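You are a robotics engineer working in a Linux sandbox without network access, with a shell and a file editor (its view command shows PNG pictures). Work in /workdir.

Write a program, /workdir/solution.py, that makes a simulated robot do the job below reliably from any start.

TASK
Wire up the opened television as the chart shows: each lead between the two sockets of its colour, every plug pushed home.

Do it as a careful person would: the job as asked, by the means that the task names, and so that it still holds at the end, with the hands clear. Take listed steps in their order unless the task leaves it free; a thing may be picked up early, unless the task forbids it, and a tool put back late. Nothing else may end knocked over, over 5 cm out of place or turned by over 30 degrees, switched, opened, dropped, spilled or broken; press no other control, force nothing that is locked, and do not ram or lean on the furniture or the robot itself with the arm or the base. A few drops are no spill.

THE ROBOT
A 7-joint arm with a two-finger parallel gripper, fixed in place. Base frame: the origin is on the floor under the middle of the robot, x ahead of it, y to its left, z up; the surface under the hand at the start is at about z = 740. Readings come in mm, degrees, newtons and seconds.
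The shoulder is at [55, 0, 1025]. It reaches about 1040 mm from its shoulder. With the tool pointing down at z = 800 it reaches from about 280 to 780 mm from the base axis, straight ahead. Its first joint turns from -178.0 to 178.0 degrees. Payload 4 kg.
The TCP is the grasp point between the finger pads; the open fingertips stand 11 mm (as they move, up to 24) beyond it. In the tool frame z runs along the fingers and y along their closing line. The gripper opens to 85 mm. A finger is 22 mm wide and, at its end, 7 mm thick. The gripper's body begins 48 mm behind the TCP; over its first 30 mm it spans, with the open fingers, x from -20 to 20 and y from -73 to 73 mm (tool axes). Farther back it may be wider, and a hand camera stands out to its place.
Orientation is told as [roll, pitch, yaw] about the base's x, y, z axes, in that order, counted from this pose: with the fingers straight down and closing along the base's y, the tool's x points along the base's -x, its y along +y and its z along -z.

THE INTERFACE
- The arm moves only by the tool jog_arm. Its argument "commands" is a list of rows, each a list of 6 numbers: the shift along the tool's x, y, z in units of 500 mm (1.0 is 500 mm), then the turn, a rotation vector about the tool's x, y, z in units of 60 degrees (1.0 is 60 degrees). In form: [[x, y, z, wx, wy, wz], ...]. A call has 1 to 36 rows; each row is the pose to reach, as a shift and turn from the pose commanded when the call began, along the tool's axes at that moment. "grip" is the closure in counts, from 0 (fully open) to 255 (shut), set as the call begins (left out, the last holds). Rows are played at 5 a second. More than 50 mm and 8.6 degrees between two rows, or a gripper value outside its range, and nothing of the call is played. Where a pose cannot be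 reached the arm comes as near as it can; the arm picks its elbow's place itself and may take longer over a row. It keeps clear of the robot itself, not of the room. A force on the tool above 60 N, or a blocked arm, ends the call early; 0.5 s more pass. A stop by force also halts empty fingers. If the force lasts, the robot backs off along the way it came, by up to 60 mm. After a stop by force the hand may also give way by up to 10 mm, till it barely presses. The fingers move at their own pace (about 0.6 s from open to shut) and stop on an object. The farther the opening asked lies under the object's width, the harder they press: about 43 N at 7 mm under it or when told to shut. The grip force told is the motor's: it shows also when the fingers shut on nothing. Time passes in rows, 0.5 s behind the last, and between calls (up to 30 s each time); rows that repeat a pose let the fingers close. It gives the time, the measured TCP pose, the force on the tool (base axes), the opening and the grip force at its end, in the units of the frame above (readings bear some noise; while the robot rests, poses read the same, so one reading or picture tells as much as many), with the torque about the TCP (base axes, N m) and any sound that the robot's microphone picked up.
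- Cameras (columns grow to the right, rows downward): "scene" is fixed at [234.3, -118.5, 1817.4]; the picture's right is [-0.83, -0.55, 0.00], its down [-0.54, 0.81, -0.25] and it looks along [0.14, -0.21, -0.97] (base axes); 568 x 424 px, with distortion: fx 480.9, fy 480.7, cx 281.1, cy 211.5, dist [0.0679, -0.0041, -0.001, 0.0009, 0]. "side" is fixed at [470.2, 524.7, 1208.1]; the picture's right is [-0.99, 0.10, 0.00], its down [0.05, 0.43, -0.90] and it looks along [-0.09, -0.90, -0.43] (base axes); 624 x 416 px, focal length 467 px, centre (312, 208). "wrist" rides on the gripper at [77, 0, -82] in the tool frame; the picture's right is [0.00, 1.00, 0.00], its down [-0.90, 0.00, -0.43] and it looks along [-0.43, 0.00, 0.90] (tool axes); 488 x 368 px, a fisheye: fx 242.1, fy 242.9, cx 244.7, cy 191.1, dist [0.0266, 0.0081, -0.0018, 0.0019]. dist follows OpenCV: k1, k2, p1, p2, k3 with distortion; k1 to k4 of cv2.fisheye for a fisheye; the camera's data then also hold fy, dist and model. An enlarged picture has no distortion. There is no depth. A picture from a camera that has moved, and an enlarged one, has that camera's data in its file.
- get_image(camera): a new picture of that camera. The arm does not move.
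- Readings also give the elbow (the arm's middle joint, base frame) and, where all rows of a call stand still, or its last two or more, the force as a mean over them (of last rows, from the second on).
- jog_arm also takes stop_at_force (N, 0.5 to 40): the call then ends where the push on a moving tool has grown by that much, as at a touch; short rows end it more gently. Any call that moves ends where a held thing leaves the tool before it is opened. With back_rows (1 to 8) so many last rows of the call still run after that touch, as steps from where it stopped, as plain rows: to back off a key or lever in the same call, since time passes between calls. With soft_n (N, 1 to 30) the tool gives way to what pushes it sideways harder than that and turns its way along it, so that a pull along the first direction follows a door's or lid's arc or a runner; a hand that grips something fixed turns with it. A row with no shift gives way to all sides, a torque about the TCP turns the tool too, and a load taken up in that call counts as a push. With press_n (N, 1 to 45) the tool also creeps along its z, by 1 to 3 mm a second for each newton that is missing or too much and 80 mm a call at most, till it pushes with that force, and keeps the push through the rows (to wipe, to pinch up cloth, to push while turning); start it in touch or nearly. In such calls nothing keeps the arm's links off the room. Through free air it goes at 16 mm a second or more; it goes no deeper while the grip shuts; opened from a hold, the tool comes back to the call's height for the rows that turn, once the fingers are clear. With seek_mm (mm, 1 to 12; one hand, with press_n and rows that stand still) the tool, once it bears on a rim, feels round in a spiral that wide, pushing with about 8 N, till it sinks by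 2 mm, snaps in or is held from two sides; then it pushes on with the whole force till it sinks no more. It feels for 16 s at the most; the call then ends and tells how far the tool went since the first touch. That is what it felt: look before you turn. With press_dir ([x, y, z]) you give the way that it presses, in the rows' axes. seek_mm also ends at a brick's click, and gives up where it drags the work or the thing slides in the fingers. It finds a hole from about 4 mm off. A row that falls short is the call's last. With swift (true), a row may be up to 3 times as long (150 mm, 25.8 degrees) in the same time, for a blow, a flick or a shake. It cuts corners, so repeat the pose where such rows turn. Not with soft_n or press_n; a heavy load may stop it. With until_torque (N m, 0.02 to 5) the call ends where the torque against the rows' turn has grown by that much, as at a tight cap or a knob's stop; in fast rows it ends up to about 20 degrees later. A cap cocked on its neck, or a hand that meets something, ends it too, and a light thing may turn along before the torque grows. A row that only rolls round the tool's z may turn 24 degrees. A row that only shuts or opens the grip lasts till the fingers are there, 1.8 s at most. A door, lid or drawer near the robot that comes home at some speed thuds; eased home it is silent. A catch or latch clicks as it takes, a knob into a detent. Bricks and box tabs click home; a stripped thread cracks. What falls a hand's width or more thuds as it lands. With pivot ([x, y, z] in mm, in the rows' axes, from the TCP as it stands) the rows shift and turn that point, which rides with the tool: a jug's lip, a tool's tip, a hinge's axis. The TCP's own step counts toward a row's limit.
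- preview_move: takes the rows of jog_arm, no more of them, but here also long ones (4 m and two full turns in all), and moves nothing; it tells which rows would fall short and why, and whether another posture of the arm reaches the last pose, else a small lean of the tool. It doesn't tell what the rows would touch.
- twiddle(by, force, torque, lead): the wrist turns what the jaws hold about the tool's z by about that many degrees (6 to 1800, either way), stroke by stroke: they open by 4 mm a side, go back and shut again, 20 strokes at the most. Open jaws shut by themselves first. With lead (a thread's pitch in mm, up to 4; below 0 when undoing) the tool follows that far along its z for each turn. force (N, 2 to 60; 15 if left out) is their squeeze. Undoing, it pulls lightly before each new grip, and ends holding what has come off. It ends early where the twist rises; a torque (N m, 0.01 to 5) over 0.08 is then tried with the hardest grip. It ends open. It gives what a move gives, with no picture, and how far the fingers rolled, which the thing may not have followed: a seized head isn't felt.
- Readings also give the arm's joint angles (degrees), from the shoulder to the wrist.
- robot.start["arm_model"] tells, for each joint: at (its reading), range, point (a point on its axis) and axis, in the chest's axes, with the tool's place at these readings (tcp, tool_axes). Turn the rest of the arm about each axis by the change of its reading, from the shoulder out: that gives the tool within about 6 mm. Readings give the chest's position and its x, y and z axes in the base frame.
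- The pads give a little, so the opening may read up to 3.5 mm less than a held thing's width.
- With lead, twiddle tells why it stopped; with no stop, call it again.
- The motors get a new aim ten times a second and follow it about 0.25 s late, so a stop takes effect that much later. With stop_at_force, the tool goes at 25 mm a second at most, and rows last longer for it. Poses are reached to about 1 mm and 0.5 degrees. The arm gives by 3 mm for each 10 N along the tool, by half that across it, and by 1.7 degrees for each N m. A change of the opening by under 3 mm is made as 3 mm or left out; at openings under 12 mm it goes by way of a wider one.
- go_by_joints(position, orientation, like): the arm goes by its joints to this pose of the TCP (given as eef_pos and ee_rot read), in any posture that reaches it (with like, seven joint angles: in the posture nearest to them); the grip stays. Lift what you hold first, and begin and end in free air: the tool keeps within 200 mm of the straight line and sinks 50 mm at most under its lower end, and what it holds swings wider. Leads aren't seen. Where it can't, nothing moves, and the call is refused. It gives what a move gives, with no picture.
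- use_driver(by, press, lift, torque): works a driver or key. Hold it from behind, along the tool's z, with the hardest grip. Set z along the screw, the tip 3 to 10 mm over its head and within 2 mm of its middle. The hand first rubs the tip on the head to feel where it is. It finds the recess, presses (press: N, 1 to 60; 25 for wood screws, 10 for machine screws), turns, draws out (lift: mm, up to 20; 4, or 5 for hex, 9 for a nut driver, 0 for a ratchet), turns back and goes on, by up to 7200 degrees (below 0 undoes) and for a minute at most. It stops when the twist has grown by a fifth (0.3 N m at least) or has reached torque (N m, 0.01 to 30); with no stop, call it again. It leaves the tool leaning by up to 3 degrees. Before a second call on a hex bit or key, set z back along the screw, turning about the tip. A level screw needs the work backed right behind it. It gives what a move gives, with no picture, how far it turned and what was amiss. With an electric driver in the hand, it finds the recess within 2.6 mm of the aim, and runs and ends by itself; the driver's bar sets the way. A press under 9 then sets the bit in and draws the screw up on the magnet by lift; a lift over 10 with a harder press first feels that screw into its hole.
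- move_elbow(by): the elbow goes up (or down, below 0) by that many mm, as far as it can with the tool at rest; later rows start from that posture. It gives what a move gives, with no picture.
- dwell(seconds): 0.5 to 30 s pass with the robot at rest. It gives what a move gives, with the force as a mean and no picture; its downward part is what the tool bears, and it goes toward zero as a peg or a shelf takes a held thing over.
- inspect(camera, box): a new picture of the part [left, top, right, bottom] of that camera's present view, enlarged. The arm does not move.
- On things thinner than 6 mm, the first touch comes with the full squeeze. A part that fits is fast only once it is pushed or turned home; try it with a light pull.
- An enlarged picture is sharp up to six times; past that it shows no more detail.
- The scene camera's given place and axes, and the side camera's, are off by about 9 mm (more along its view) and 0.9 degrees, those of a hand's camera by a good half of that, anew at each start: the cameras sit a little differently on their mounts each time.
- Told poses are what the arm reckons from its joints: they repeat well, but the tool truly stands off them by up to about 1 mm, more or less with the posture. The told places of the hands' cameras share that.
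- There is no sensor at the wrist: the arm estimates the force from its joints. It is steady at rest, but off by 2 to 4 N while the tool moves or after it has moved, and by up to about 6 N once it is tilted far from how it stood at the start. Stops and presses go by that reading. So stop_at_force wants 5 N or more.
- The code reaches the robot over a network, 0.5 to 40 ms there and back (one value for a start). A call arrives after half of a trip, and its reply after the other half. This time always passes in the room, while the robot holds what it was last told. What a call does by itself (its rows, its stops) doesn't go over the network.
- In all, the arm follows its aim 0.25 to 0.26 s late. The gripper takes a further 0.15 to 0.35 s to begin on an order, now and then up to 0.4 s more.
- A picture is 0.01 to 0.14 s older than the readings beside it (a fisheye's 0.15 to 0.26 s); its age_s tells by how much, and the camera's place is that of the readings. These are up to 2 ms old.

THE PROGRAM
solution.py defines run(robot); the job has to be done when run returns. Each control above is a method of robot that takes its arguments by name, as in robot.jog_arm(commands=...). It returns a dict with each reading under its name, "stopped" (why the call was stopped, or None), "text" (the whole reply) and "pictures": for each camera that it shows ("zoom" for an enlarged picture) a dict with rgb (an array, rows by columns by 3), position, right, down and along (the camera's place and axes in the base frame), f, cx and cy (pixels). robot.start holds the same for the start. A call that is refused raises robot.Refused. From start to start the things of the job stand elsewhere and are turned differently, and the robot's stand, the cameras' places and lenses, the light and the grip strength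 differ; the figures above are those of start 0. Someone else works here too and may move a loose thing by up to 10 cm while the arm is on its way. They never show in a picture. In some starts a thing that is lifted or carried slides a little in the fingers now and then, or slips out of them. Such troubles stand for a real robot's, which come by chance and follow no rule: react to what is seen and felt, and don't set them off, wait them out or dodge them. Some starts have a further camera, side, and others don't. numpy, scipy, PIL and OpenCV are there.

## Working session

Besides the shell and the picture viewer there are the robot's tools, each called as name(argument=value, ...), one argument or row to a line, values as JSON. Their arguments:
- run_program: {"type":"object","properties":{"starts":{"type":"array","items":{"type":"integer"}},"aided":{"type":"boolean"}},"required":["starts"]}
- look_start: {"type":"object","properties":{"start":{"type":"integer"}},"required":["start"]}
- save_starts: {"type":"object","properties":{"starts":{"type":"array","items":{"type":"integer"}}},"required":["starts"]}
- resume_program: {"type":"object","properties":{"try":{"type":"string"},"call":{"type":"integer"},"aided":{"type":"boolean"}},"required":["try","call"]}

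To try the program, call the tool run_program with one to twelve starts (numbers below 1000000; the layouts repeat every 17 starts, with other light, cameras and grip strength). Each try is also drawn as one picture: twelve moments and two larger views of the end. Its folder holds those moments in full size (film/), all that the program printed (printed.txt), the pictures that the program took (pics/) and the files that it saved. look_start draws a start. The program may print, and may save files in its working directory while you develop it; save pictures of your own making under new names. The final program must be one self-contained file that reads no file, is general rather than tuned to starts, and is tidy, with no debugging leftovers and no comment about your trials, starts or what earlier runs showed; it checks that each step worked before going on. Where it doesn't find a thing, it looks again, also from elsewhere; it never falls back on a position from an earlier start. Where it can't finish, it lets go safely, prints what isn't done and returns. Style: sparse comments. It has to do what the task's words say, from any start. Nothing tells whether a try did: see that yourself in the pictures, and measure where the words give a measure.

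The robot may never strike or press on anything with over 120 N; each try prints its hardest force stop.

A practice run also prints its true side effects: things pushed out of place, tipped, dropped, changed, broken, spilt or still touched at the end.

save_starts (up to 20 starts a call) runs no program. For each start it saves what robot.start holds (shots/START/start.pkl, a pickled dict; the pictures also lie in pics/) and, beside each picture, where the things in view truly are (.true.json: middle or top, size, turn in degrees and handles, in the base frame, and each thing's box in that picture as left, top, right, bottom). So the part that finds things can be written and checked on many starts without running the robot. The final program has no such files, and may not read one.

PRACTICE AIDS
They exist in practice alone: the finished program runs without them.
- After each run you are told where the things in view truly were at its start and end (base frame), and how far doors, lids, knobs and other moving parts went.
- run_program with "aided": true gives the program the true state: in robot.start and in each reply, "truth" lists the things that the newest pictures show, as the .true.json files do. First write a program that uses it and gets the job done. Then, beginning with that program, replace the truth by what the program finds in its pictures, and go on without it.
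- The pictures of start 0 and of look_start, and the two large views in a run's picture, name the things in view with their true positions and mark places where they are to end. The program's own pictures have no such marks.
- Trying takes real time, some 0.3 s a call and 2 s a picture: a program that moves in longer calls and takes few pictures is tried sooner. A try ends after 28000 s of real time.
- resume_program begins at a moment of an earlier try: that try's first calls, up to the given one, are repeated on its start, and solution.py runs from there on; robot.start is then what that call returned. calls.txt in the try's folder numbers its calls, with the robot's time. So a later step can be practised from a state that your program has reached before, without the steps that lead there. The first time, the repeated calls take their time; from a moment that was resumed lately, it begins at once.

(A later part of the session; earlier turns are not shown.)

```bash
cd /workdir && cat src/z_run.py && cat summ.py && cat dev_rim.py && cat dev3.py && cat dev_log.py
```

```text
def run(robot):
    job = Job(robot)
    for stage in (job.work, job.withdraw):
        try:
            stage()
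        except (Mishap, robot.Refused) as mishap:
            print('Stopped:', mishap)
    missing = ['%s %s' % ('left' if side > 0 else 'right', colour) for side, colour in SOCKETS
               if (side, colour) not in job.home]
    print('Not done, no plug is home in these sockets: ' + ', '.join(missing) if missing else 'All 14 plugs are home.')
import sys,glob,re
for pat in sys.argv[1:]:
  for d in sorted(glob.glob(f'runs/{pat}*'),key=lambda d:(d.split('_')[0],int(re.sub(r'\D','',d.split('start')[1])))):
    try: T=open(d+'/log.txt').read().splitlines()
    except: continue
    G=[l.split('->')[1].strip() for l in T if ' gape ' in l]; g=[float(x) for x in G if x!='None']; out=''; ev=[]; ins=False
    for l in T:
        m=re.search(r'> insert +(\w+) .* (-?1)$',l)
        if m: out+=' '+m[1][:2]+('L' if m[2]=='1' else 'R'); ins=True
        if '> secure' in l: ins=False
        m=re.search(r'press +(\d+) [^>]*-> (\S+)',l)
        if m and not ins and int(m[1])>30: out+='+'
        if m and ins:
            n,x=int(m[1]),float(m[2])
            if n==6: t0=x; out+=':'
            elif n>6: out+=('~' if 'P(' in l.split('->')[0] else '')+'%.0f'%(x-t0)+('' if n==26 else '!')
        if re.search('MISHAP|STOPPED|SOUND|> set_aside|  pinch|DROP|Error',l): ev.append('    '+re.sub(r'stopped in row \d+: |; the commanded.*?(?= P\()','',l)[:110])
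    print(d[5:],'t',T[-1].split()[0],'gape %.1f..%.1f none %d'%(min(g+[9]),max(g+[-9]),len(G)-len(g)),out)
    if ev: print('\n'.join(ev[:44]))
_finish=Job.finish; DONE=set(); _work=Job.work
def finish_rim(self,colour):
    if colour not in DONE:
        DONE.add(colour); (side,)=self.open_sides(colour); rng=np.random.default_rng(int(self.arm.lens['rgb'].sum())%1000+len(DONE))
        o=self.overhang(side,colour); plug=self.measure(colour,o,20); hold=self.held(colour,self.take(colour,plug,self.plan(colour,plug)))
        x0=self.tv.into(o.p)[0]; s=np.sign(x0); x=s*rng.uniform(148,175 if s>0 else 165); dx=x-x0
        y=side*(np.sqrt(215**2-dx**2)-88.5); yaw=np.degrees(np.arctan2(y+side*88.5,dx*1.5))
        self.bring(colour,hold,side,40,self.facing(x,y,30,yaw),self.facing(x,y,12,yaw)); self.let_go(); note('DROP rim',colour,round(x),round(y))
    return _finish(self,colour)
Job.finish=finish_rim
def work_some(self):
    for c in ('red','yellow','purple'): self.tries[c]=99
    _work(self)
Job.work=work_some
_print=print
def print(*a):
    note('PRINT',*a)
    if not str(a[0]).startswith('Trying'): _print(*a)
_run=run; _init=Job.__init__; JOB=[None]
def init_logged(self,robot): JOB[0]=self; _init(self,robot)
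Job.__init__=init_logged
def run(robot):
    try:
        _run(robot); job=JOB[0]
        job.arm.travel(job.arm.drawn_in(job.facing(-20,0,230,180)),950,rest=2,opening=85); job.arm.look(job.tv.p,170)
    finally:
        dump(tv=(JOB[0].tv.p,JOB[0].tv.R))
import pickle, traceback
LOG=[]; TAG=['']; TXT=open('log.txt','w'); ARM=[None]; CLOCK=[0,0]
np.set_printoptions(precision=2,suppress=True,linewidth=200)
def fmt(x):
    if isinstance(x,Pose): return 'P(%s|%s)'%(' '.join('%.2f'%v for v in x.p),' '.join('%.1f'%v for v in x.angles()))
    if isinstance(x,Grasp): return 'G(%.1f %s o%.0f)'%(x.cost,fmt(x.hand),x.opening)
    if isinstance(x,Lead): return 'L(%s cov%.1f cl%.2f %s)'%(x.colour,x.covered,x.clarity,[np.round(p.p[:2]).tolist() for p in x.plugs])
    if isinstance(x,View): return 'V%s'%getattr(x,'n','')
    if isinstance(x,(float,np.floating)): return '%.2f'%x
    if isinstance(x,np.ndarray): return str(x) if x.size<8 else 'A%s'%(x.shape,)
    if isinstance(x,(list,tuple)): return '['+', '.join(fmt(v) for v in x[:8])+']'
    if isinstance(x,(Job,Arm,set)): return ''
    return str(x)[:80]
def note(*a):
    TXT.write('%5.0f #%d '%tuple(CLOCK)+' '.join(str(x) for x in a)+'\n'); TXT.flush()
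_look=Arm.look
def look_logged(self, point, radius):
    v=_look(self,point,radius); v.n=len(LOG); CLOCK[1]+=1
    pic=dict(self.picture); pic['rgb']=cv2.imencode('.jpg',np.ascontiguousarray(pic['rgb']),[cv2.IMWRITE_JPEG_QUALITY,98,cv2.IMWRITE_JPEG_SAMPLING_FACTOR,cv2.IMWRITE_JPEG_SAMPLING_FACTOR_444])[1]
    LOG.append(dict(pic=pic,pose=(self.pose.p,self.pose.R),gap=self.gap,fix=self.fix.copy(),joints=self.joints,point=np.array(point),tag=TAG[0]))
    return v
Arm.look=look_logged
_read=Arm.read
def read_logged(self,reply):
    r=_read(self,reply); CLOCK[0]=reply['clock']; CLOCK[1]+=1
    if reply['stopped']: note('STOPPED',reply['stopped'],fmt(self.pose),'gap',self.gap,'F',self.force)
    if reply.get('sound'): note('SOUND',reply['sound'])
    return r
Arm.read=read_logged
CALLS=[]
def plain(x):
    if isinstance(x,Pose): return ('P',x.p,x.R)
    if isinstance(x,View): return ('V',getattr(x,'n',-1))
    if isinstance(x,(list,tuple)): return [plain(v) for v in x]
    if isinstance(x,(str,int,float,np.floating,np.ndarray)): return x
def traced(f,name,enter=False,args=True):
    def g(*a,**k):
        if enter: TAG[0]=name; note('>',name,*[fmt(x) for x in a])
        try: r=f(*a,**k)
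        except Mishap as e:
            if enter and not getattr(e,'seen',0): e.seen=1; note('MISHAP',name,e,'gap',a[0].arm.gap)
            raise
        CALLS.append((name,plain(a),plain(r)))
        extra=''
        if name in('press','take','pinch'): extra='F%s gap %.1f %s j3 %.0f'%(a[0].arm.force,a[0].arm.gap,fmt(a[0].arm.pose),a[0].arm.joints[2])
        if r is not None or name=='gape': note('  ',name,*([fmt(x) for x in a[2*(name=='press'):]] if args and not enter else []),'->',fmt(r),extra)
        return r
    return g
for n in 'survey measure take pinch set_aside lift lay bring lay_over insert begin finish review take_by_cord put_down secure locate'.split():
    if hasattr(Job,n): setattr(Job,n,traced(getattr(Job,n),n,True))
for n in 'press gape held'.split():
    if hasattr(Job,n): setattr(Job,n,traced(getattr(Job,n),n))
for n in 'fit_held fit_socket fit_joint find_television plan_pinch'.split(): globals()[n]=traced(globals()[n],n,args=False)
def dump(**k): pickle.dump(dict(log=LOG,calls=CALLS,**k),open('log.pkl','wb'))

_print=print
def print(*a):
    note('PRINT',*a)
```

```bash
cd /workdir && cat src/h_job.py
```

```text
# Where to look for loose plugs: the middle and the half sizes of each zone, and the plugs' height there.
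INSIDE = ((0, 0), (200, 235), 8)
BESIDE = [((50, side * 400), (270, 240), TABLE + 7) for side in (1, -1)]
BEYOND = [((100, side * 620), (300, 260), TABLE + 7) for side in (1, -1)]
# Small turns (roll, pitch, yaw) that work a pushed plug past the rim of its socket.
ROCKING = ((0, -2, 0), (2, -2, 1), (0, 0, 1.5), (-2, 1, 0), (0, 0, -1.5), (2, -2, -1), (-2, -2, 0), (0, -1, 0))


class Job:
    def __init__(self, robot):
        self.arm, self.tv, self.bare, self.home = Arm(robot), None, None, set()
        self.tries, self.misses = collections.Counter(), collections.defaultdict(list)
        self.holding, self.pinches, self.tipping = None, [], TIPPING

    def height(self, z):
        return self.tv.p[2] + z

    def facing(self, x, y, z, yaw):
        return self.tv * Pose([x, y, z], turn(yaw))

    def seat(self, side, colour):
        return self.tv * socket_pose(side, colour)

    def overhang(self, side, colour):
        """Where the free end of a lead comes to lie when it has been laid across from the other socket."""
        x = min(socket_pose(-side, colour).p[0], FAR_LIMIT)
        return self.facing(x, side * (SPAN - FACE + SHOULDER), 17, 90 * side)

    def plan(self, colour, plug, bumps=NO_BUMPS):
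        return plan_grasp(self.arm, self.tv, colour, plug, bumps, self.home)

    def first_side(self, colour):
        """The socket to begin with, so that the free end comes to lie clear of tall parts."""
        return min(ROWS, key=lambda side: max(self.plan(colour, self.overhang(-side, colour).shift(y=drift)).cost
                                              for drift in (-12, 0, 12)) - 2 * side)

    def open_sides(self, colour):
        return [side for side in ROWS if (side, colour) not in self.home]

    def failures(self, colour, plug):
        """The plug's poses in the attempts that failed at about this place."""
        return [miss for miss in self.misses[colour] if np.linalg.norm((miss.p - plug.p)[:2]) < 15]

    def doubt(self, colour, plug):
        return len(self.failures(colour, plug))

    def overview(self, zone):
        arm, ((x, y), _, level) = self.arm, zone
        arm.travel(arm.drawn_in(self.facing(x - 50, y * 0.88, level + 293, 180)), self.height(170), rest=2, opening=85)
        arm.raise_elbow()
        return arm.look(self.tv.out([0.6 * x, y, level]), 230 if y else 250)

    def survey(self, zone, colours):
        """The leads that have a loose plug in a zone."""
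        view, tv, ((x, y), half, level) = self.overview(zone), self.tv, zone
        if zone is INSIDE:
            view.discount(self.bare, tv)

        def within(X):
            q = tv.into(X)
            return (q[..., 0] > -190) & ((np.abs(q[..., :2]) < (190, 218)).all(-1) == (zone is INSIDE))

        def lowered(plug):
            z = np.interp(abs(tv.into(plug.p)[0]), (RIM, RIM + 16), (level, min(level, TABLE + 12)))
            return Pose(view.ground(view.project(plug.p), self.height(z)), plug.R)

        leads = []
        for colour in colours:
            anchors = [self.seat(side, colour) for side in ROWS if (side, colour) in self.home]
            found = spot_plugs(view, colour, tv.shift(x, y, level), half, within, anchors)
            found = [(score, lowered(plug)) for score, plug in found]
            found = [(score - 0.1 * self.doubt(colour, p), p) for score, p in found if self.doubt(colour, p) < 6]
            if found:
                leads.append(Lead(view, colour, sorted(found, key=lambda f: -f[0]), anchors))
        return leads

    def measure(self, colour, guess, spread):
        """Looks at a plug from above, on either side, and from behind."""
        arm, views, yaw = self.arm, [], guess.angles()[0]
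        self.misses[colour].append(guess)
        for distance, slant, aside in ((165, 0, 40), (165, 0, -40), (185, 30, 0)):
            pose = vantage(guess.p, yaw, distance, slant, 0, aside)
            arm.travel(arm.drawn_in(pose.lift(max(0, self.height(55) - pose.p[2]))), self.height(70), rest=2,
                       opening=WIDTH[colour] + 12)
            views.append(arm.look(guess.p, 26 + spread))
        points = lattice(Pose(guess.p, turn(yaw)), spread, spread, np.arange(-0.8 * spread, spread, 1.5), 1.5)
        tilts, fits = list(itertools.product(range(-24, 25, 8), (-12, 0, 12, 24), (-25, 0, 25, 90))), []
        for heading in (yaw, yaw + 180):
            found = search_plug(views, colour, points, [turn(heading + a, b, c) for a, b, c in tilts], 6)
            fits += [(score, *fit_plug(views, pose, colour)) for score, pose in found]
        score, plug, agreement = max(fits, key=lambda fit: fit[0] + fit[2])
        sockets = [self.seat(side, colour).out([SHOULDER + SOCKET_DEPTH / 2, 0, 0]) for side in ROWS]
        if score < 0.55 or agreement < 0.45 or np.linalg.norm(sockets - plug.p, axis=1).min() < 9:
            raise Mishap('the %s plug is not where it was seen' % colour)
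        if abs(plug.angles()[2]) > 90:
            plug = plug * Pose(np.zeros(3), turn(0, 0, 180))
        # This stands as a failure until the plug has been moved.
        self.misses[colour][-1:] = [plug, plug]
        return plug

    def take(self, colour, plug, grasp):
        """Grips a plug; gives its pose in the hand."""
        arm = self.arm
        if abs((grasp.hand.inverse() * plug).angles()[2]) > 27:
            raise Mishap('the %s plug lies on its side' % colour)
        if grasp.hand.into(plug.p)[2] < -28:
            raise Mishap('there is no room for the fingers beside the %s plug' % colour)
        arm.travel(grasp.hand.shift(z=28), self.height(60), speed=25, opening=grasp.opening)
        arm.move(grasp.hand, speed=5, rest=1, stop_at_force=12)
        short = grasp.hand.into(arm.pose.p)[2]
        if arm.pose.into(plug.p)[2] < -28.5 or not arm.near(grasp.hand.shift(z=short), 3, 3):
            raise Mishap('the fingers met something beside the %s plug' % colour)
        if short > 1.5:
            arm.move(arm.pose.shift(z=1 if arm.stopped else short), rest=1)
        arm.grip(0)
        if not -2 < arm.gap - WIDTH[colour] < 3.5:
            raise Mishap('the fingers did not close on the %s plug' % colour)
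        self.holding = WIDTH[colour]
        seen = arm.pose.inverse() * plug
        _, pitch, roll = seen.angles()
        askew = max(arm.gap - WIDTH[colour] - 0.2, 0) * 5
        return Pose(seen.p * [1, 0, 1], turn(0, pitch, np.clip(roll, -askew, askew)))

    def pinch(self, lead, plug):
        """Grips the cord behind a plug that cannot be taken; gives the plug's place in the hand, were it straight."""
        arm, grasp = self.arm, plan_pinch(self.arm, self.tv, lead, plug, self.home, self.pinches)
        self.misses[lead.colour].append(plug)
        self.pinches.append(grasp.hand.p)
        arm.travel(grasp.hand.lift(35), self.height(70), speed=25, opening=grasp.opening)
        arm.move(grasp.hand.lift(-1.5), speed=4, rest=1, stop_at_force=7)
        arm.move(arm.pose.lift(0.7), rest=1)
        arm.grip(0)
        if not 0.3 < arm.gap < 2 * CORD + 0.2:
            raise Mishap('the fingers did not close on the %s cord' % lead.colour)
        self.holding = 2 * CORD
        self.pinches.clear()
        return Pose([lead.length_to(plug, arm.pose.p), 0, CORD - FINGERTIP])

    def held(self, colour, hold, view=None):
        """Checks how the plug sits between the fingers."""
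        hold, agreement = fit_held(view or self.arm.look((self.arm.pose * hold).p, 28), hold, colour)
        if agreement < 0.42 or abs(hold.angles()[1]) > 18:
            raise Mishap('the %s plug sits badly in the fingers' % colour)
        return hold

    def clear(self, hand):
        return hand.lift(max(0, 3 + intrusion(self.tv, hand.out(hand_points(self.arm.gap)), self.home)))

    def carry(self, colour, *goals, **options):
        self.misses[colour].clear()
        if not self.arm.move(*goals, **options) or self.arm.gap < self.holding - 4:
            raise Mishap('the %s lead was lost or caught on the way' % colour)

    def let_go(self, rise=45):
        """Opens and withdraws; a hand that leans far is set upright first, or a cord would stay on its finger."""
        arm, self.holding = self.arm, None
        arm.grip(arm.gap + 7)
        if arm.pose.R[2, 2] < 0.75:
            arm.move(Pose(arm.pose.out([0, 0, 8 - FINGERTIP]), turn(arm.pose.angles()[0])).lift(FINGERTIP), speed=12)
        arm.move(arm.pose.shift(z=20), arm.pose.lift(rise), speed=12, rest=1)

    def put_down(self):
        """Lowers whatever the hand still holds, lets go and rises."""
        arm = self.arm
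        if self.holding and arm.gap > self.holding - 3.7:
            under = np.vstack([hand_points(arm.gap), grid(Pose([7.5, 0, -26]), 14, 8, 4).reshape(-1, 3)])
            room = -intrusion(self.tv, arm.pose.out(under), self.home)
            if room > 3:
                arm.move(arm.pose.lift(2 - room), speed=5, stop_at_force=8)
        self.let_go(max(45, self.height(90) - arm.pose.p[2]))

    def set_aside(self, colour, plug, hold, bumps):
        """Lays a held plug down where the fingers can get at it better."""
        flat = Pose(np.r_[plug.p[:2], self.height(TABLE + HALF_HEIGHT)], turn(plug.angles()[0]))
        places = [flat.shift(x, y) for x in (0, -12, 15) for y in (-45, 45, -25, 25)]
        place = min(places, key=lambda p: self.plan(colour, p, bumps).cost + max(0, -150 - self.tv.into(p.p)[0]))
        place = self.arm.leaned(place.lift(2) * hold.inverse())
        self.carry(colour, self.arm.pose.lift(14), place.lift(16), place, speed=8, rest=1)
        self.let_go()

    def lift(self, colour, hold, towards):
        """Peels the lead off the table till it hangs free."""
        arm, start = self.arm, self.arm.pose
        way = unit((towards - start.p) * [1, 1, 0])
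        level = turn(start.angles()[0]) @ hold.R.T
        places = self.tv.into([start.p + along * way + up * UP for along, up in arc()[1:]])
        places[:, 0] = np.minimum(places[:, 0], max(self.tv.into(start.p)[0], 90))
        places[:, 2] = np.minimum(places[:, 2], CARRY)
        x, y, _ = places[-1]
        poses = [arm.drawn_in(Pose(self.tv.out(p), level)) for p in [*places, (x, y, CARRY), (min(x, 20), y, CARRY)]]
        self.carry(colour, start.lift(10), speed=5, stop_at_force=15)
        self.carry(colour, *poses, speed=30)

    def lay(self, colour, hold, side):
        """Brings the hanging lead over the television and lays it across, its held plug before the socket."""
        front = self.seat(side, colour).shift(x=-STANDOFF)
        slant = front.into(self.overhang(-side, colour).p)[1] / arc()[-1, 0]
        plugs = [front.shift(4 - along, slant * along, up) for along, up in arc()[:1:-1]] + [front.shift(-1, 0, 26)]
        x, y, _ = self.tv.into(plugs[0].p)
        above = [self.facing(at, y, CARRY - DEPTH, 90 * side) for at in (min(x, 0), x)]
        self.carry(colour, *[plug * hold.inverse() for plug in above], speed=35, rest=3)
        self.carry(colour, *[self.clear(plug * hold.inverse()) for plug in plugs], speed=16)

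    def turn_flat(self, colour, hold, roll):
        """Rolls the hand so that a plug that lay askew or on its side will lie flat; each way in turn."""
        self.tipping = -self.tipping
        hands = [self.clear((self.arm.pose * hold).nudge([0, 0, 0, -angle, 0, 0]) * hold.inverse())
                 for angle in ((self.tipping, -self.tipping) if abs(roll) > TIPPING else (roll,))]
        self.carry(colour, min(hands, key=lambda hand: abs(self.arm.excess(hand))), speed=12)

    def take_by_cord(self, lead, plug, side, other=None):
        """Lays a lead across the television; `other` is where its other plug lies, unless that is home."""
        colour = lead.colour
        roll = max((miss.angles()[2] for miss in self.failures(colour, plug)), key=abs, default=0)
        hold = self.pinch(lead, plug)
        if other is None:
            self.lay_over(colour, hold, side, roll)
        else:
            self.lift(colour, hold, other)
            self.lay(colour, hold, side)
            self.turn_flat(colour, hold, roll)
            self.put_down()

    def bring(self, colour, hold, side, height, *places):
        """Raises the free end of a plugged-in lead, with some slack, and takes it through these places."""
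        arm, plug = self.arm, self.arm.pose * hold
        slack = unit((self.seat(-side, colour).p - plug.p) * [1, 1, 0])
        high = Pose(np.r_[(plug.p + max(25, height / 2) * slack)[:2], self.height(height)], turn(plug.angles()[0]))
        self.carry(colour, Pose(arm.pose.p + 6 * slack + 14 * UP, arm.pose.R), speed=6, stop_at_force=15)
        self.carry(colour, *[self.clear(place * hold.inverse()) for place in (high, *places)], speed=12)

    def lay_over(self, colour, hold, side, roll=0):
        """Lays the free end of a plugged-in lead beyond the sockets, where the fingers can get at it."""
        place = self.overhang(side, colour)
        place = min((place.shift(y=y) for y in (0, -12, 12)), key=lambda p: round(self.plan(colour, p).cost))
        height = np.interp(hold.p[0], (30, 70, 125), (50, 72, 45))
        self.bring(colour, hold, side, height, place.shift(7 - height / 2, 0, height - 17), place.shift(-7, 0, 8))
        self.turn_flat(colour, hold, roll)
        self.let_go()

    def press(self, way, newtons, rows, tip=None):
        """Pushes along that way, rocking about the plug's tip if that is given; gives how far the hand has come."""
        options = dict(press_n=newtons, press_dir=(FLIP @ self.arm.pose.R.T @ way).tolist())
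        poses = [self.arm.pose] * rows
        if tip is not None:
            poses = [(self.arm.pose * tip).nudge([0, 0, 0, *rock]) * tip.inverse() for rock in ROCKING]
            poses += poses[-1:] * rows
        self.arm.play(poses, **options)
        return self.arm.pose.p @ way

    def push_in(self, seat, hold, forces):
        """Pushes until the nose has sunk in; gives where it touched and how far it went from there."""
        way = seat.R[:, 0]
        touch = self.press(way, 6, 5)
        contact = seat.into((self.arm.pose * hold).out([TIP, 0, 0]))[0] - SHOULDER
        travel = self.press(way, 26, 6) - touch
        for newtons in forces:
            if travel < 5.3:
                travel = self.press(way, newtons, 4, hold.shift(TIP)) - touch
        return contact, self.press(way, 2, 4) - touch

    def insert(self, colour, hold, side):
        """Lines the held plug up with its socket and pushes it in, harder and off centre only if it must."""
        arm, seat, travel = self.arm, self.seat(side, colour), 0
        for attempt, (aside, up) in enumerate(((0, 0), (0, 0), (0, 1.5), (0, -1.5), (1.2, 0), (-1.2, 0), (0, 0))):
            self.carry(colour, seat.shift(-STANDOFF) * hold.inverse(), speed=5, rest=2, stop_at_force=12)
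            view = arm.look(seat.out([-5, 0, 0]), 30)
            hold = self.held(colour, hold, view)
            found, agreement = fit_socket(view, seat, colour, arm.pose * hold)
            if agreement > 0.45:
                seat = found
            if not (-27 < hold.p[2] < -12 and 2 < hold.p[0] < 15):
                break
            self.carry(colour, seat.shift(SHOULDER - TIP - 2, aside, up + 0.2) * hold.inverse(), speed=4, rest=2)
            contact, travel = self.push_in(seat, hold, (26, 33, 42)[:1 + (attempt > 0) + (attempt > 5)])
            slip = (fit_held(arm.look((arm.pose * hold).p, 28), hold, colour, True)[0].p - hold.p)[0] / 0.6
            travel += min(slip + 0.7, 0)
            if travel > 3.5:
                break
            if abs(contact - 0.3) > 2:
                # The touch tells the plug's distance from the camera, which the picture leaves open.
                sight = hold.p - CAMERA
                hold = Pose(hold.p - sight * np.clip(contact - 0.3, -4, 4) / sight[0], hold.R)
            self.carry(colour, arm.pose.shift(x=-9), speed=3, rest=1)
        if travel <= 3.5:
            raise Mishap('the %s plug does not go in' % colour)
        self.let_go()
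        self.secure(side, colour)

    def gape(self, side, colour):
        arm, seat = self.arm, self.seat(side, colour)
        arm.travel(arm.drawn_in(vantage(seat.p, seat.angles()[0], 155, 0)), self.height(70), speed=30, rest=2)
        return fit_joint(arm.look(seat.p, 32), seat, colour)

    def secure(self, side, colour):
        """Looks whether a plug is home and pushes it again if it is not quite."""
        seat = self.seat(side, colour)
        self.home.discard((side, colour))
        gape = self.gape(side, colour)
        for newtons in (33, 38, 44):
            if gape is None or not (0.9 if newtons < 35 else 1.2) < gape < 6:
                break
            plug = seat.shift(-gape)
            hold = self.take(colour, plug, self.plan(colour, plug))
            self.press(seat.R[:, 0], newtons, 5, hold.shift(TIP))
            self.press(seat.R[:, 0], 2, 4)
            self.let_go()
            gape = self.gape(side, colour)
        if gape is None or gape > 1.2:
            raise Mishap('the %s plug is not home' % colour)
        self.home.add((side, colour))
        if not self.open_sides(colour):
            self.tries[colour] = 0

    def reseat(self, colour, plug):
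        """Draws out a plug that sticks in its socket and puts it in anew; False if it is not in a socket."""
        for side in self.open_sides(colour):
            seat = self.seat(side, colour)
            if (np.abs(seat.into(plug.p)) < (6.5, 3, 3)).all():
                with contextlib.suppress(Mishap):
                    self.secure(side, colour)
                    return True
                hold = self.take(colour, plug, self.plan(colour, plug))
                self.carry(colour, self.arm.pose.shift(x=-9), speed=3, rest=1)
                self.insert(colour, hold, side)
                return True
        return False

    def begin(self, leads):
        """Takes the lead that comes away most easily and plugs in one end."""
        options = []
        for lead in leads:
            bumps = np.vstack([NO_BUMPS] + [other.bumps() for other in leads if other is not lead])
            for k, plug in enumerate(lead.plugs):
                cost = self.plan(lead.colour, plug, bumps).cost + 40 * lead.covered + 30 * ramp(lead.clarity, 1.0, 0.6)
                cost += 2 * self.tries[lead.colour] + 10 * self.doubt(lead.colour, plug)
                options.append((cost, lead, k, bumps))
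        _, lead, k, bumps = min(options, key=lambda option: option[0])
        colour, plug, side = lead.colour, lead.plugs[k], self.first_side(lead.colour)
        other = lead.plugs[1 - k].p if len(lead.plugs) > 1 else plug.out([-SPAN, 0, 0])
        self.tries[colour] += 1
        if self.doubt(colour, plug) >= 2:
            self.take_by_cord(lead, plug, side, other)
            return
        on_table = self.tv.into(plug.p)[2] < -20
        plug = self.measure(colour, plug, 12 if on_table else 20)
        if self.reseat(colour, plug):
            return
        hold = self.take(colour, plug, self.plan(colour, plug, bumps))
        if on_table and hold.p[2] < -DEPTH - 4.8:
            self.set_aside(colour, plug, hold, bumps)
            return
        hold = self.held(colour, hold)
        self.lift(colour, hold, other)
        self.lay(colour, hold, side)
        self.insert(colour, hold, side)

    def locate(self, side, colour):
        """Searches for the free end of a lead whose other end is home."""
        leads = []
        for zone in [INSIDE] + BESIDE:
            leads += [lead for lead in self.survey(zone, [colour])
                      if np.linalg.norm(lead.plugs[0].p - self.seat(-side, colour).p) < SPAN + 30]
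            if any(lead.clarity + 0.1 * self.doubt(colour, lead.plugs[0]) > 0.55 for lead in leads):
                break
        if not leads:
            self.misses[colour].clear()
            raise Mishap('the free end of the %s lead is not to be seen' % colour)
        return max(leads, key=lambda lead: lead.clarity)

    def finish(self, colour):
        """Plugs in the second end of a lead."""
        (side,), plug = self.open_sides(colour), None
        self.tries[colour] += 1
        if not self.misses[colour]:
            with contextlib.suppress(Mishap):
                plug = self.measure(colour, self.overhang(side, colour), 20)
        if plug is None:
            self.secure(-side, colour)
            lead = self.locate(side, colour)
            if self.doubt(colour, lead.plugs[0]) >= 2 or abs(self.tv.into(lead.plugs[0].p)[0]) > RIM + 8:
                self.take_by_cord(lead, lead.plugs[0], side)
                return
            plug = self.measure(colour, lead.plugs[0], 20)
        if self.reseat(colour, plug):
            return
        hold = self.take(colour, plug, self.plan(colour, plug))
        try:
            hold = self.held(colour, hold)
            self.bring(colour, hold, side, 36, self.seat(side, colour).shift(-STANDOFF, 0, 26))
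            self.insert(colour, hold, side)
        except Mishap:
            if self.holding and self.arm.gap > self.holding - 4:
                self.lay_over(colour, hold, side)
            raise

    def review(self):
        for side, colour in sorted(self.home, key=lambda socket: tuple(socket_pose(*socket).p[1::-1])):
            self.secure(side, colour)

    def step(self, zones):
        """Does the next thing that is to be done; False if there is none."""
        pending = sorted((c for c in WIDTH if self.open_sides(c) and self.tries[c] < 28), key=lambda c: self.tries[c])
        half_done = [c for c in pending if len(self.open_sides(c)) == 1]
        loose = [c for c in pending if c not in half_done]
        if half_done and (self.tries[half_done[0]] < 12 or not loose):
            self.finish(half_done[0])
            return True
        for least in (1.15, 0.8) if loose else ():
            for zone in [INSIDE] + zones:
                leads = [lead for lead in self.survey(zone, loose) if lead.clarity > (0.6 if zone is INSIDE else least)]
                if leads:
                    zones.sort(key=lambda other: other is not zone)
                    self.begin(leads)
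                    return True
        for colour in loose:
            self.tries[colour] += 10
            self.misses[colour].clear()
        return bool(pending)

    def work(self):
        self.tv, zones = find_television(self.arm), BESIDE + BEYOND
        self.bare = self.overview(INSIDE)
        for _ in range(120):
            try:
                if not self.step(zones):
                    self.review()
                    return
            except (Mishap, self.arm.robot.Refused) as mishap:
                print('Trying again:', mishap)
                self.put_down()

    def withdraw(self):
        if self.holding:
            self.put_down()
        if self.tv:
            self.arm.travel(self.arm.drawn_in(self.facing(-50, 0, 300, 180)), self.height(170), opening=85)
```

```bash
cd /workdir && cat src/a_model.py src/b_tv.py src/d_leads.py
```

```text
"""Wires up the opened television: each lead between the two sockets of its colour."""
import collections
import contextlib
import itertools

import cv2
import numpy as np
from scipy.optimize import least_squares, linear_sum_assignment
from scipy.spatial.transform import Rotation

# Television frame: x towards the chart, y to the left, z up from the boards' faces (mm).
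# The colours of the left and the right row of sockets, from the far end on, are read from a picture.
ROWS = {1: [], -1: []}
PITCH, FACE = 38.0, 95.0
SOCKET_DEPTH, SOCKET_TOP, SOCKET_WALL, MOUTH_Z = 14.0, 16.5, 3.5, 7.4
TABLE, RIM, FAR_LIMIT = -36.5, 140.0, 109.0
BOARDS = (('blue', -130, 92, -205, -95), ('amber', -18, 92, 95, 205), ('amber', 96, 130, -205, -95),
          ('green', 96, 130, 95, 205), ('green', -57, -21, 95, 205), ('grey', -130, 130, -90, 90))
# The mat, the casing, its clamps and the tall parts: x from, x to, y from, y to, top.
PARTS = ((-154, 154, -229, 229, -29), (-140, 140, -215, 215, -6), (-140, 140, 90, 215, 1), (-140, 140, -215, -90, 1),
         (-164, -138, -164, -128, 2), (-164, -138, 128, 164, 2), (138, 164, -164, -128, 2), (138, 164, 128, 164, 2),
         (64, 76, -140, -128, 19), (17, 53, -184, -148, 14), (-46, -14, -198, -186, 19),
         (-100, -76, -197, -166, 10), (34, 64, 145, 181, 21), (74, 86, 169, 199, 19),
         (8, 20, 133, 145, 19), (8, 20, 186, 198, 19), (-116, -62, 136, 201, 16))

# Plug frame: x along the nose, z up, origin halfway between the back and the tip.
WIDTH = dict(red=20.0, blue=20.0, orange=16.0, yellow=16.0, purple=16.0, green=13.0, white=13.0)
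BACK, SHOULDER, TIP, HALF_HEIGHT = -13.5, 6.5, 13.5, 6.5
NOSE_INSET, NOSE_HALF_HEIGHT, BEVEL, NOSE_BEVEL = 2.0, 3.0, 1.0, 0.75
RELIEF = (4.0, 2.9, 6.0)
MOUTH = (1.65, 3.1)
CORD, SPAN = 2.0, 221.0

# Hand frame: at the TCP, z up the fingers, x away from the camera; a held plug has the same axes.
FINGERTIP, FINGER_HALF_WIDTH, FINGER_THICKNESS = 24.0, 11.0, 7.0
CAMERA = np.array([-77.0, 0.0, 82.0])
DEPTH, STANDOFF, CARRY, TIPPING = 19.0, 15.0, 245.0, 60.0

# Hue, the deviations at which it counts fully and not at all, and the saturation it needs.
HUES = dict(red=(1, 9, 15, 0.48), orange=(22, 9, 13, 0.55), yellow=(50, 9, 14, 0.55), green=(128, 25, 40, 0.35),
            blue=(221, 14, 24, 0.42), purple=(278, 18, 30, 0.32), amber=(38, 8, 14, 0.38))

FLIP = np.diag([-1.0, 1.0, -1.0])
UP = np.array([0.0, 0.0, 1.0])


def turn(yaw, pitch=0.0, roll=0.0):
    return Rotation.from_euler('xyz', [roll, pitch, yaw], degrees=True).as_matrix()


def wrap(angle):
    return (angle + 180.0) % 360.0 - 180.0


def unit(v):
    return v / (np.linalg.norm(v, axis=-1, keepdims=True) + 1e-12)


def ramp(x, zero, one):
    return np.clip((x - zero) / (one - zero), 0, 1)


class Pose:
    def __init__(self, p, R=None):
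        self.p = np.array(p, float)
        self.R = np.eye(3) if R is None else np.array(R, float)

    def __mul__(self, other):
        return Pose(self.out(other.p), self.R @ other.R)

    def inverse(self):
        return Pose(-self.R.T @ self.p, self.R.T)

    def out(self, x):
        return np.asarray(x, float) @ self.R.T + self.p

    def into(self, x):
        return (np.asarray(x, float) - self.p) @ self.R

    def shift(self, x=0.0, y=0.0, z=0.0):
        return Pose(self.out([x, y, z]), self.R)

    def lift(self, z):
        return Pose(self.p + z * UP, self.R)

    def nudge(self, d):
        return self * Pose(d[:3], Rotation.from_rotvec(d[3:6], degrees=True).as_matrix())

    def swing(self):
        return Rotation.from_matrix(self.R).as_rotvec(degrees=True)

    def angles(self):
        """Yaw, pitch (nose down) and roll."""
        return Rotation.from_matrix(self.R).as_euler('xyz', degrees=True)[::-1]


class View:
    """A picture with its camera; `fix` corrects the camera's told place."""

    def __init__(self, picture, fix=np.zeros(6), hand=None, gap=85.0):
        self.rgb = np.ascontiguousarray(picture['rgb'], np.uint8)
        u, _, v = np.linalg.svd(np.array([picture['right'], picture['down'], picture['along']], float).T)
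        self.told = Pose(picture['position'], u @ v)
        self.cam = self.told.nudge(fix)
        self.f = np.array([picture['f'], picture.get('fy', picture['f'])], float)
        self.c = np.array([picture['cx'], picture['cy']], float)
        self.model, self.dist = picture.get('model'), picture.get('dist')
        self.hand, self.gap, self.cache = hand, gap, {}

    def project(self, X):
        x = self.cam.into(X)
        q = x[..., :2] / np.maximum(x[..., 2:], 1.0)
        if self.dist is not None:
            k, r2 = self.dist, np.minimum((q * q).sum(-1, keepdims=True), 1e4)
            if self.model == 'fisheye':
                t = np.arctan(np.sqrt(r2))
                q = q * t * np.polyval([k[3], k[2], k[1], k[0], 1], t * t) / np.sqrt(r2 + 1e-12)
            else:
                q = q * np.polyval([k[4], k[1], k[0], 1], np.minimum(r2, 1.0))
        return q * self.f + self.c

    def rays(self, uv):
        q = (np.asarray(uv, float) - self.c) / self.f
        return unit(np.concatenate([q, np.ones_like(q[..., :1])], -1) @ self.cam.R.T)

    def ground(self, uv, z):
        d = self.rays(uv)
        return self.cam.p + d * (z - self.cam.p[2]) / d[..., 2:]

    def scale(self, X):
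        return self.f[0] / max(self.cam.into(X)[2], 1.0)

    def inside(self, uv, margin=0):
        h, w = self.rgb.shape[:2]
        return (uv >= margin).all(-1) & (uv[..., 0] <= w - 1 - margin) & (uv[..., 1] <= h - 1 - margin)

    def hidden(self, X):
        """Which points the fingers may hide."""
        if self.hand is None:
            return np.zeros(X.shape[:-1], bool)
        eye, X = self.hand.into(self.cam.p), self.hand.into(X)
        tip, inner = np.interp(self.gap, (15, 35, 52, 85), (FINGERTIP, 23, 21, 12)), self.gap / 2 + 0.8
        eye = np.where(X[..., 1:2] < 0, eye * [1, -1, 1], eye)
        X = np.concatenate([X[..., :1], np.abs(X[..., 1:2]), X[..., 2:]], -1)
        return (blocked(eye, X, (-12, inner, -tip - 1), (12, inner + 9, 40 - tip))
                | blocked(eye, X, (-16, inner + 3, 17 - tip), (16, inner + 45, 90 - tip)))

    def tones(self):
        if 'tones' not in self.cache:
            self.cache['tones'] = np.log(cv2.GaussianBlur(self.rgb.astype(np.float32), (0, 0), 0.8) + 14)
        return self.cache['tones']

    def share(self, colour):
        """How much each pixel looks like that colour, from 0 to 1."""
        if colour not in self.cache:
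            self.cache[colour] = colour_share(self.rgb, colour)
        return self.cache[colour]

    def discount(self, bare, tv):
        """Takes the colour out of all that an earlier picture from here showed too, shaded or not."""
        ground = self.ground(np.stack(np.meshgrid(*map(np.arange, self.rgb.shape[1::-1])), -1), tv.p[2])
        before = sample(bare.tones(), bare.project(ground), cv2.BORDER_REPLICATE)
        boards = (np.abs(tv.into(ground)[..., :2]) < (135, 210)).all(-1).astype(np.uint8)
        with contextlib.suppress(cv2.error):
            _, warp = cv2.findTransformECC(self.tones().mean(-1), before.mean(-1), np.eye(2, 3, dtype=np.float32),
                                           cv2.MOTION_AFFINE, (cv2.TERM_CRITERIA_COUNT, 12, 0), boards, 5)
            before = cv2.warpAffine(before, warp, before.shape[1::-1], flags=cv2.INTER_LINEAR | cv2.WARP_INVERSE_MAP,
                                    borderMode=cv2.BORDER_REPLICATE)
        change = self.tones() - before
        change -= np.median(change, (0, 1))
        brighter, tinted = change.max(-1), np.ptp(change, axis=-1)
        fresh = ramp(np.maximum(brighter, tinted + 0.5 * np.minimum(brighter, 0)), 0.06, 0.16)
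        self.cache.update({colour: self.share(colour) * fresh for colour in WIDTH})


def sample(image, uv, border=cv2.BORDER_CONSTANT):
    return cv2.remap(image, uv.astype(np.float32), None, cv2.INTER_LINEAR, borderMode=border)


def grid(frame, half_x, half_y, step, z=0.0):
    xs, ys = np.arange(-half_x, half_x + 1e-6, step), np.arange(-half_y, half_y + 1e-6, step)
    return frame.out(np.stack(np.broadcast_arrays(xs[:, None], ys[None, :], z), -1))


def colour_share(rgb, colour):
    hue, sat, value = cv2.split(cv2.cvtColor(cv2.GaussianBlur(rgb.astype(np.float32), (0, 0), 0.7) / 255,
                                             cv2.COLOR_RGB2HSV))
    if colour == 'grey':
        return ramp(sat, 0.25, 0.15) * ramp(value, 0.2, 0.3)
    if colour == 'black':
        return ramp(value, 0.24, 0.14)
    if colour == 'white':
        level = min(np.median(np.r_[value[sat < 0.25], 0.4]), 0.42)
        return ramp(sat, 0.32, 0.2) * ramp(value / level, 1.2, 1.55)
    centre, full, none, least = HUES[colour]
    return ramp(np.abs(wrap(hue - centre)), none, full) * ramp(sat / least, 0.8, 1.2) * ramp(value, 0.07, 0.14)


def match_television(view, frame, reach, step, yaws):
    """Slides and turns the boards' colour pattern over the view; gives the score and the pose."""
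    uv = view.project(grid(frame, reach + 260, reach + 260, step))
    maps = {c: sample(view.share(c), uv) for c in ('blue', 'amber', 'green', 'grey')}
    best = (-1.0, frame)
    for yaw in yaws:
        cells = grid(Pose(np.zeros(3), turn(-yaw)), 260, 260, step)
        shapes = {c: np.zeros(cells.shape[:2], np.float32) for c in maps}
        for c, x0, x1, y0, y1 in BOARDS:
            shapes[c] += (ramp(np.minimum(cells[..., 0] - x0, x1 - cells[..., 0]), -step / 2, step / 2)
                          * ramp(np.minimum(cells[..., 1] - y0, y1 - cells[..., 1]), -step / 2, step / 2))
        score = np.prod([np.maximum(cv2.matchTemplate(maps[c], shapes[c] / shapes[c].sum(), cv2.TM_CCORR), 0) + 0.02
                         for c in maps], 0) ** 0.25
        i, j = np.unravel_index(score.argmax(), score.shape)
        if score[i, j] > best[0]:
            best = (score[i, j], frame * Pose([i * step - reach, j * step - reach, 0], turn(yaw)))
    return best


def calibrate(pictures, tv):
    """Finds the hand camera's mounting error and the boards' height from print seen in several pictures."""
    sift, step, spots = cv2.SIFT_create(contrastThreshold=0.02), 0.5, []
    for picture in pictures:
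        view = View(picture)
        uv = view.project(grid(tv, 150, 230, step)).astype(np.float32)
        flat = cv2.cvtColor(sample(view.rgb, uv), cv2.COLOR_RGB2GRAY)
        keys, codes = sift.detectAndCompute(flat, view.inside(uv, 6).astype(np.uint8))
        if len(keys) > 10:
            at = np.array([k.pt for k in keys], np.float32)
            spots.append((picture, at * step, sample(uv, at[None])[0], codes))
    pairs = []
    for i, a in enumerate(spots):
        for j, b in enumerate(spots[:i]):
            good = np.array([(m.queryIdx, m.trainIdx) for m, n in cv2.BFMatcher().knnMatch(a[3], b[3], k=2)
                             if m.distance < 0.75 * n.distance
                             and np.linalg.norm(a[1][m.queryIdx] - b[1][m.trainIdx]) < 40])
            if len(good) > 8:
                good = good[::1 + len(good) // 120]
                pairs.append((i, j, a[2][good[:, 0]], b[2][good[:, 1]]))
    if len(pairs) < 5:
        return None

    def misfit(x):
        views = [View(s[0], x[:6]) for s in spots]
        gaps = [(views[i].ground(a, x[6]) - views[j].ground(b, x[6]))[:, :2].ravel() for i, j, a, b in pairs]
        return np.concatenate(gaps + [x[:3] / 20, x[3:6] / 2])

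    x = np.r_[np.zeros(6), tv.p[2]]
    for loss, scale in (('soft_l1', 1.0), ('cauchy', 0.4)):
        fit = least_squares(misfit, x, loss=loss, f_scale=scale)
        x = fit.x
    return (x[:6], x[6]) if np.median(np.abs(fit.fun)) < 0.8 else None


def read_rows(view, tv):
    """Reads which socket has which colour; False if that is not clear."""
    for side in ROWS:
        tops = [view.project(grid(tv.shift((3 - k) * PITCH, side * (FACE + SOCKET_DEPTH / 2)), 6, 3, 1, SOCKET_TOP))
                for k in range(len(WIDTH))]
        shares = np.array([[sample(view.share(colour), top).mean() for colour in WIDTH] for top in tops])
        places, colours = linear_sum_assignment(-shares)
        if np.sort(shares[places, colours])[1] < 0.3:
            return False
        ROWS[side] = [list(WIDTH)[k] for k in colours]
    return True


def socket_pose(side, colour):
    """Pose of a plug that is home, in the television's frame."""
    return Pose([(3 - ROWS[side].index(colour)) * PITCH, side * (FACE - SHOULDER), MOUTH_Z], turn(90 * side))


SOCKETS = list(itertools.product(ROWS, WIDTH))


def corners(low, high):
    return np.array([[x, y, z] for x in (low[0], high[0]) for y in (low[1], high[1]) for z in (low[2], high[2])])


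def plug_solids(colour):
    """Corner points of the nose, the body, the black cone and the first bit of cord."""
    half, turns = WIDTH[colour] / 2, np.radians(np.arange(0, 360, 45))
    hoop = np.c_[0 * turns, np.cos(turns), np.sin(turns)]
    end = BACK - RELIEF[2]
    return (corners((SHOULDER, NOSE_INSET - half, -NOSE_HALF_HEIGHT), (TIP, half - NOSE_INSET, NOSE_HALF_HEIGHT)),
            corners((BACK, -half, -HALF_HEIGHT), (SHOULDER, half, HALF_HEIGHT)),
            np.vstack([hoop * RELIEF[0] + [BACK, 0, 0], hoop * RELIEF[1] + [end, 0, 0]]),
            np.vstack([hoop * CORD + [end, 0, 0], hoop * CORD + [end - 9, 0, 0]]))


def stencils(solids, R, size):
    """Filters for the colour and for the black of a plug that is turned by R and seen along z."""
    labels = np.zeros((2 * size + 1, 2 * size + 1), np.uint8)
    for k in (range(4) if R[2, 0] > 0 else (3, 2, 1, 0)):
        points = np.round(((solids[k] @ R.T)[:, 1::-1] + size) * 16).astype(np.int32)
        cv2.fillConvexPoly(labels, cv2.convexHull(points), k + 1, shift=4)
    rim = (cv2.dilate(((labels > 0) & (labels < 4)).astype(np.uint8), np.ones((7, 7), np.uint8)) > 0) & (labels == 0)
    nose, body, cone, cord = (labels == k for k in (1, 2, 3, 4))
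    solid = body + 2.0 * nose + 1.5 * cord
    colour = solid / solid.sum() - (rim + 2.0 * cone) / (rim + 2.0 * cone).sum()
    black = 0.3 * (cone / max(cone.sum(), 15) - body / body.sum())
    return colour.astype(np.float32), black.astype(np.float32)


def search_plug(views, colour, points, rotations, keep=1):
    """Tries a plug at all these points, turned in all these ways; gives the best (score, pose) pairs."""
    centre, size, solids = points.mean(0), 30, plug_solids(colour)
    reach = int(np.linalg.norm(points - centre, axis=1).max() * 1.2) + 2
    scores = np.zeros((len(rotations), len(points)), np.float32)
    for view in views:
        sight = unit(centre - view.cam.p)
        right = unit(np.cross(view.cam.R[:, 1], sight))
        facing = Pose(centre, np.c_[right, np.cross(sight, right), sight])
        uv = view.project(grid(facing, reach + size, reach + size, 1.0))
        patches = [sample(view.share(c), uv) for c in (colour, 'black')]
        q, distance = facing.into(points), np.linalg.norm(centre - view.cam.p)
        at = (q[:, 1::-1] * distance / (distance + q[:, 2:]) + reach)[None]
        for k, R in enumerate(rotations):
            found = sum(cv2.matchTemplate(patch, stencil, cv2.TM_CCORR)
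                        for patch, stencil in zip(patches, stencils(solids, facing.R.T @ R, size)))
            scores[k] += sample(found, at)[0] / len(views)
    best = []
    for k in np.argsort(-scores.max(1)):
        pose = Pose(points[scores[k].argmax()], rotations[k])
        if len(best) < keep and all(apart(pose, other) > 4 for _, other in best):
            best.append((float(scores[k].max()), pose))
    return best


def apart(a, b):
    """How far a plug's corners move between two poses."""
    box = corners((BACK, -8, -HALF_HEIGHT), (TIP, 8, HALF_HEIGHT))
    return np.linalg.norm(a.out(box) - b.out(box), axis=1).max()


def lattice(frame, half_x, half_y, heights, step=1.0):
    return np.vstack([grid(frame, half_x, half_y, step, z).reshape(-1, 3) for z in heights])


def ridge(view, colour, lines):
    """How clearly a cord of that colour runs along each of the lines."""
    across = unit(np.cross(np.gradient(lines, axis=1), UP))
    left, on, right = (sample(view.share(colour), view.project(lines + d * across)) for d in (-6, 0, 6))
    return (on - (left + right) / 2).mean(1)


def tail(view, colour, plug, length=36.0):
    """How clearly a cord leaves the plug, and points along it."""
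    s = np.arange(2.0, length, 2.0)
    lines = plug.out([np.c_[BACK - RELIEF[2] - s, slope * s + bend * s * s, 0 * s]
                      for slope in np.linspace(-0.4, 0.4, 13) for bend in np.linspace(-0.012, 0.012, 13)])
    scores = ridge(view, colour, lines)
    return scores.max(), lines[scores.argmax()]


def outwards(plug, anchor):
    """How well a plug points away from its lead's other end; it has to if that is far off."""
    way = (plug.p - anchor.p) * [1, 1, 0]
    return min(unit(way) @ plug.R[:, 0] - 0.3, 0) * ramp(np.linalg.norm(way), 100, 180)


def spot_plugs(view, colour, frame, half, allowed, anchors):
    """Plugs of a colour that lie about level at the frame's height, the clearest first; `anchors` are those home."""
    cells = grid(frame, *half, 1.5)
    allowed = np.all([allowed(cells)] + [np.linalg.norm(a.shift(-3).into(cells), axis=-1) > 17 for a in anchors], 0)
    disc = cv2.getStructuringElement(cv2.MORPH_ELLIPSE, (7, 7)).astype(np.float32)
    share = sample(view.share(colour), view.project(cells))
    fill = cv2.filter2D(share, -1, disc / disc.sum())
    fill = (fill > 0.75) * (cv2.GaussianBlur(share, (0, 0), 4) - cv2.GaussianBlur(share, (0, 0), 14)) * allowed
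    found = []
    for _ in range(10):
        i, j = np.unravel_index(fill.argmax(), fill.shape)
        if fill[i, j] < 0.2:
            break
        cv2.circle(fill, (int(j), int(i)), 10, 0, -1)
        points = lattice(Pose(cells[i, j]), 8, 8, [0])
        fits = [search_plug([view], colour, points, [turn(first + yaw) for yaw in range(0, 60, 7)])[0]
                for first in range(0, 360, 60)]
        fits = [(score + 0.5 * tail(view, colour, pose)[0] + 0.4 * sum(outwards(pose, a) for a in anchors), pose)
                for score, pose in fits if score > (0.3 if anchors else 0.35)]
        score, pose = max(fits, key=lambda fit: fit[0], default=(0, None))
        if score > (0.4 if anchors else 0.55) and all(np.linalg.norm(pose.p - other.p) > 12 for _, other in found):
            found.append((score, pose))
    return sorted(found, key=lambda f: -f[0])


def trace_cord(view, colour, a, b):
    """Points along the cord between two plugs, as a smooth curve that keeps to its colour."""
    ends = [plug.out([BACK - RELIEF[2] - 2, 0, 0]) for plug in (a, b)]
    t, z = np.linspace(0, 1, 90)[:, None], max(a.p[2], b.p[2]) - 4
    curve = ((1 - t) ** 2 * ((1 + 2 * t) * ends[0] - 120 * t * a.R[:, 0])
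             + t ** 2 * ((3 - 2 * t) * ends[1] - 120 * (1 - t) * b.R[:, 0]))
    curve[:, 2] = z + (curve[:, 2] - z) * np.abs(2 * t[:, 0] - 1) ** 4
    across, offsets = unit(np.cross(np.gradient(curve, axis=0), UP)), np.arange(-50, 50.1, 0.5)
    cells = curve[:, None] + offsets[None, :, None] * across[:, None]
    gain = cv2.GaussianBlur(sample(view.share(colour), view.project(cells)), (9, 1), 2.0)
    bend = 0.12 * (offsets[:, None] - offsets[None, :]) ** 2
    total, back = -0.05 * offsets ** 2, []
    for row in gain:
        options = total[None, :] - bend
        back.append(options.argmax(1))
        total = options.max(1) + row
    path = [(total - 0.05 * offsets ** 2).argmax()]
    for step in back[:0:-1]:
        path.append(step[path[-1]])
    return cells[np.arange(len(cells)), path[::-1]]
```

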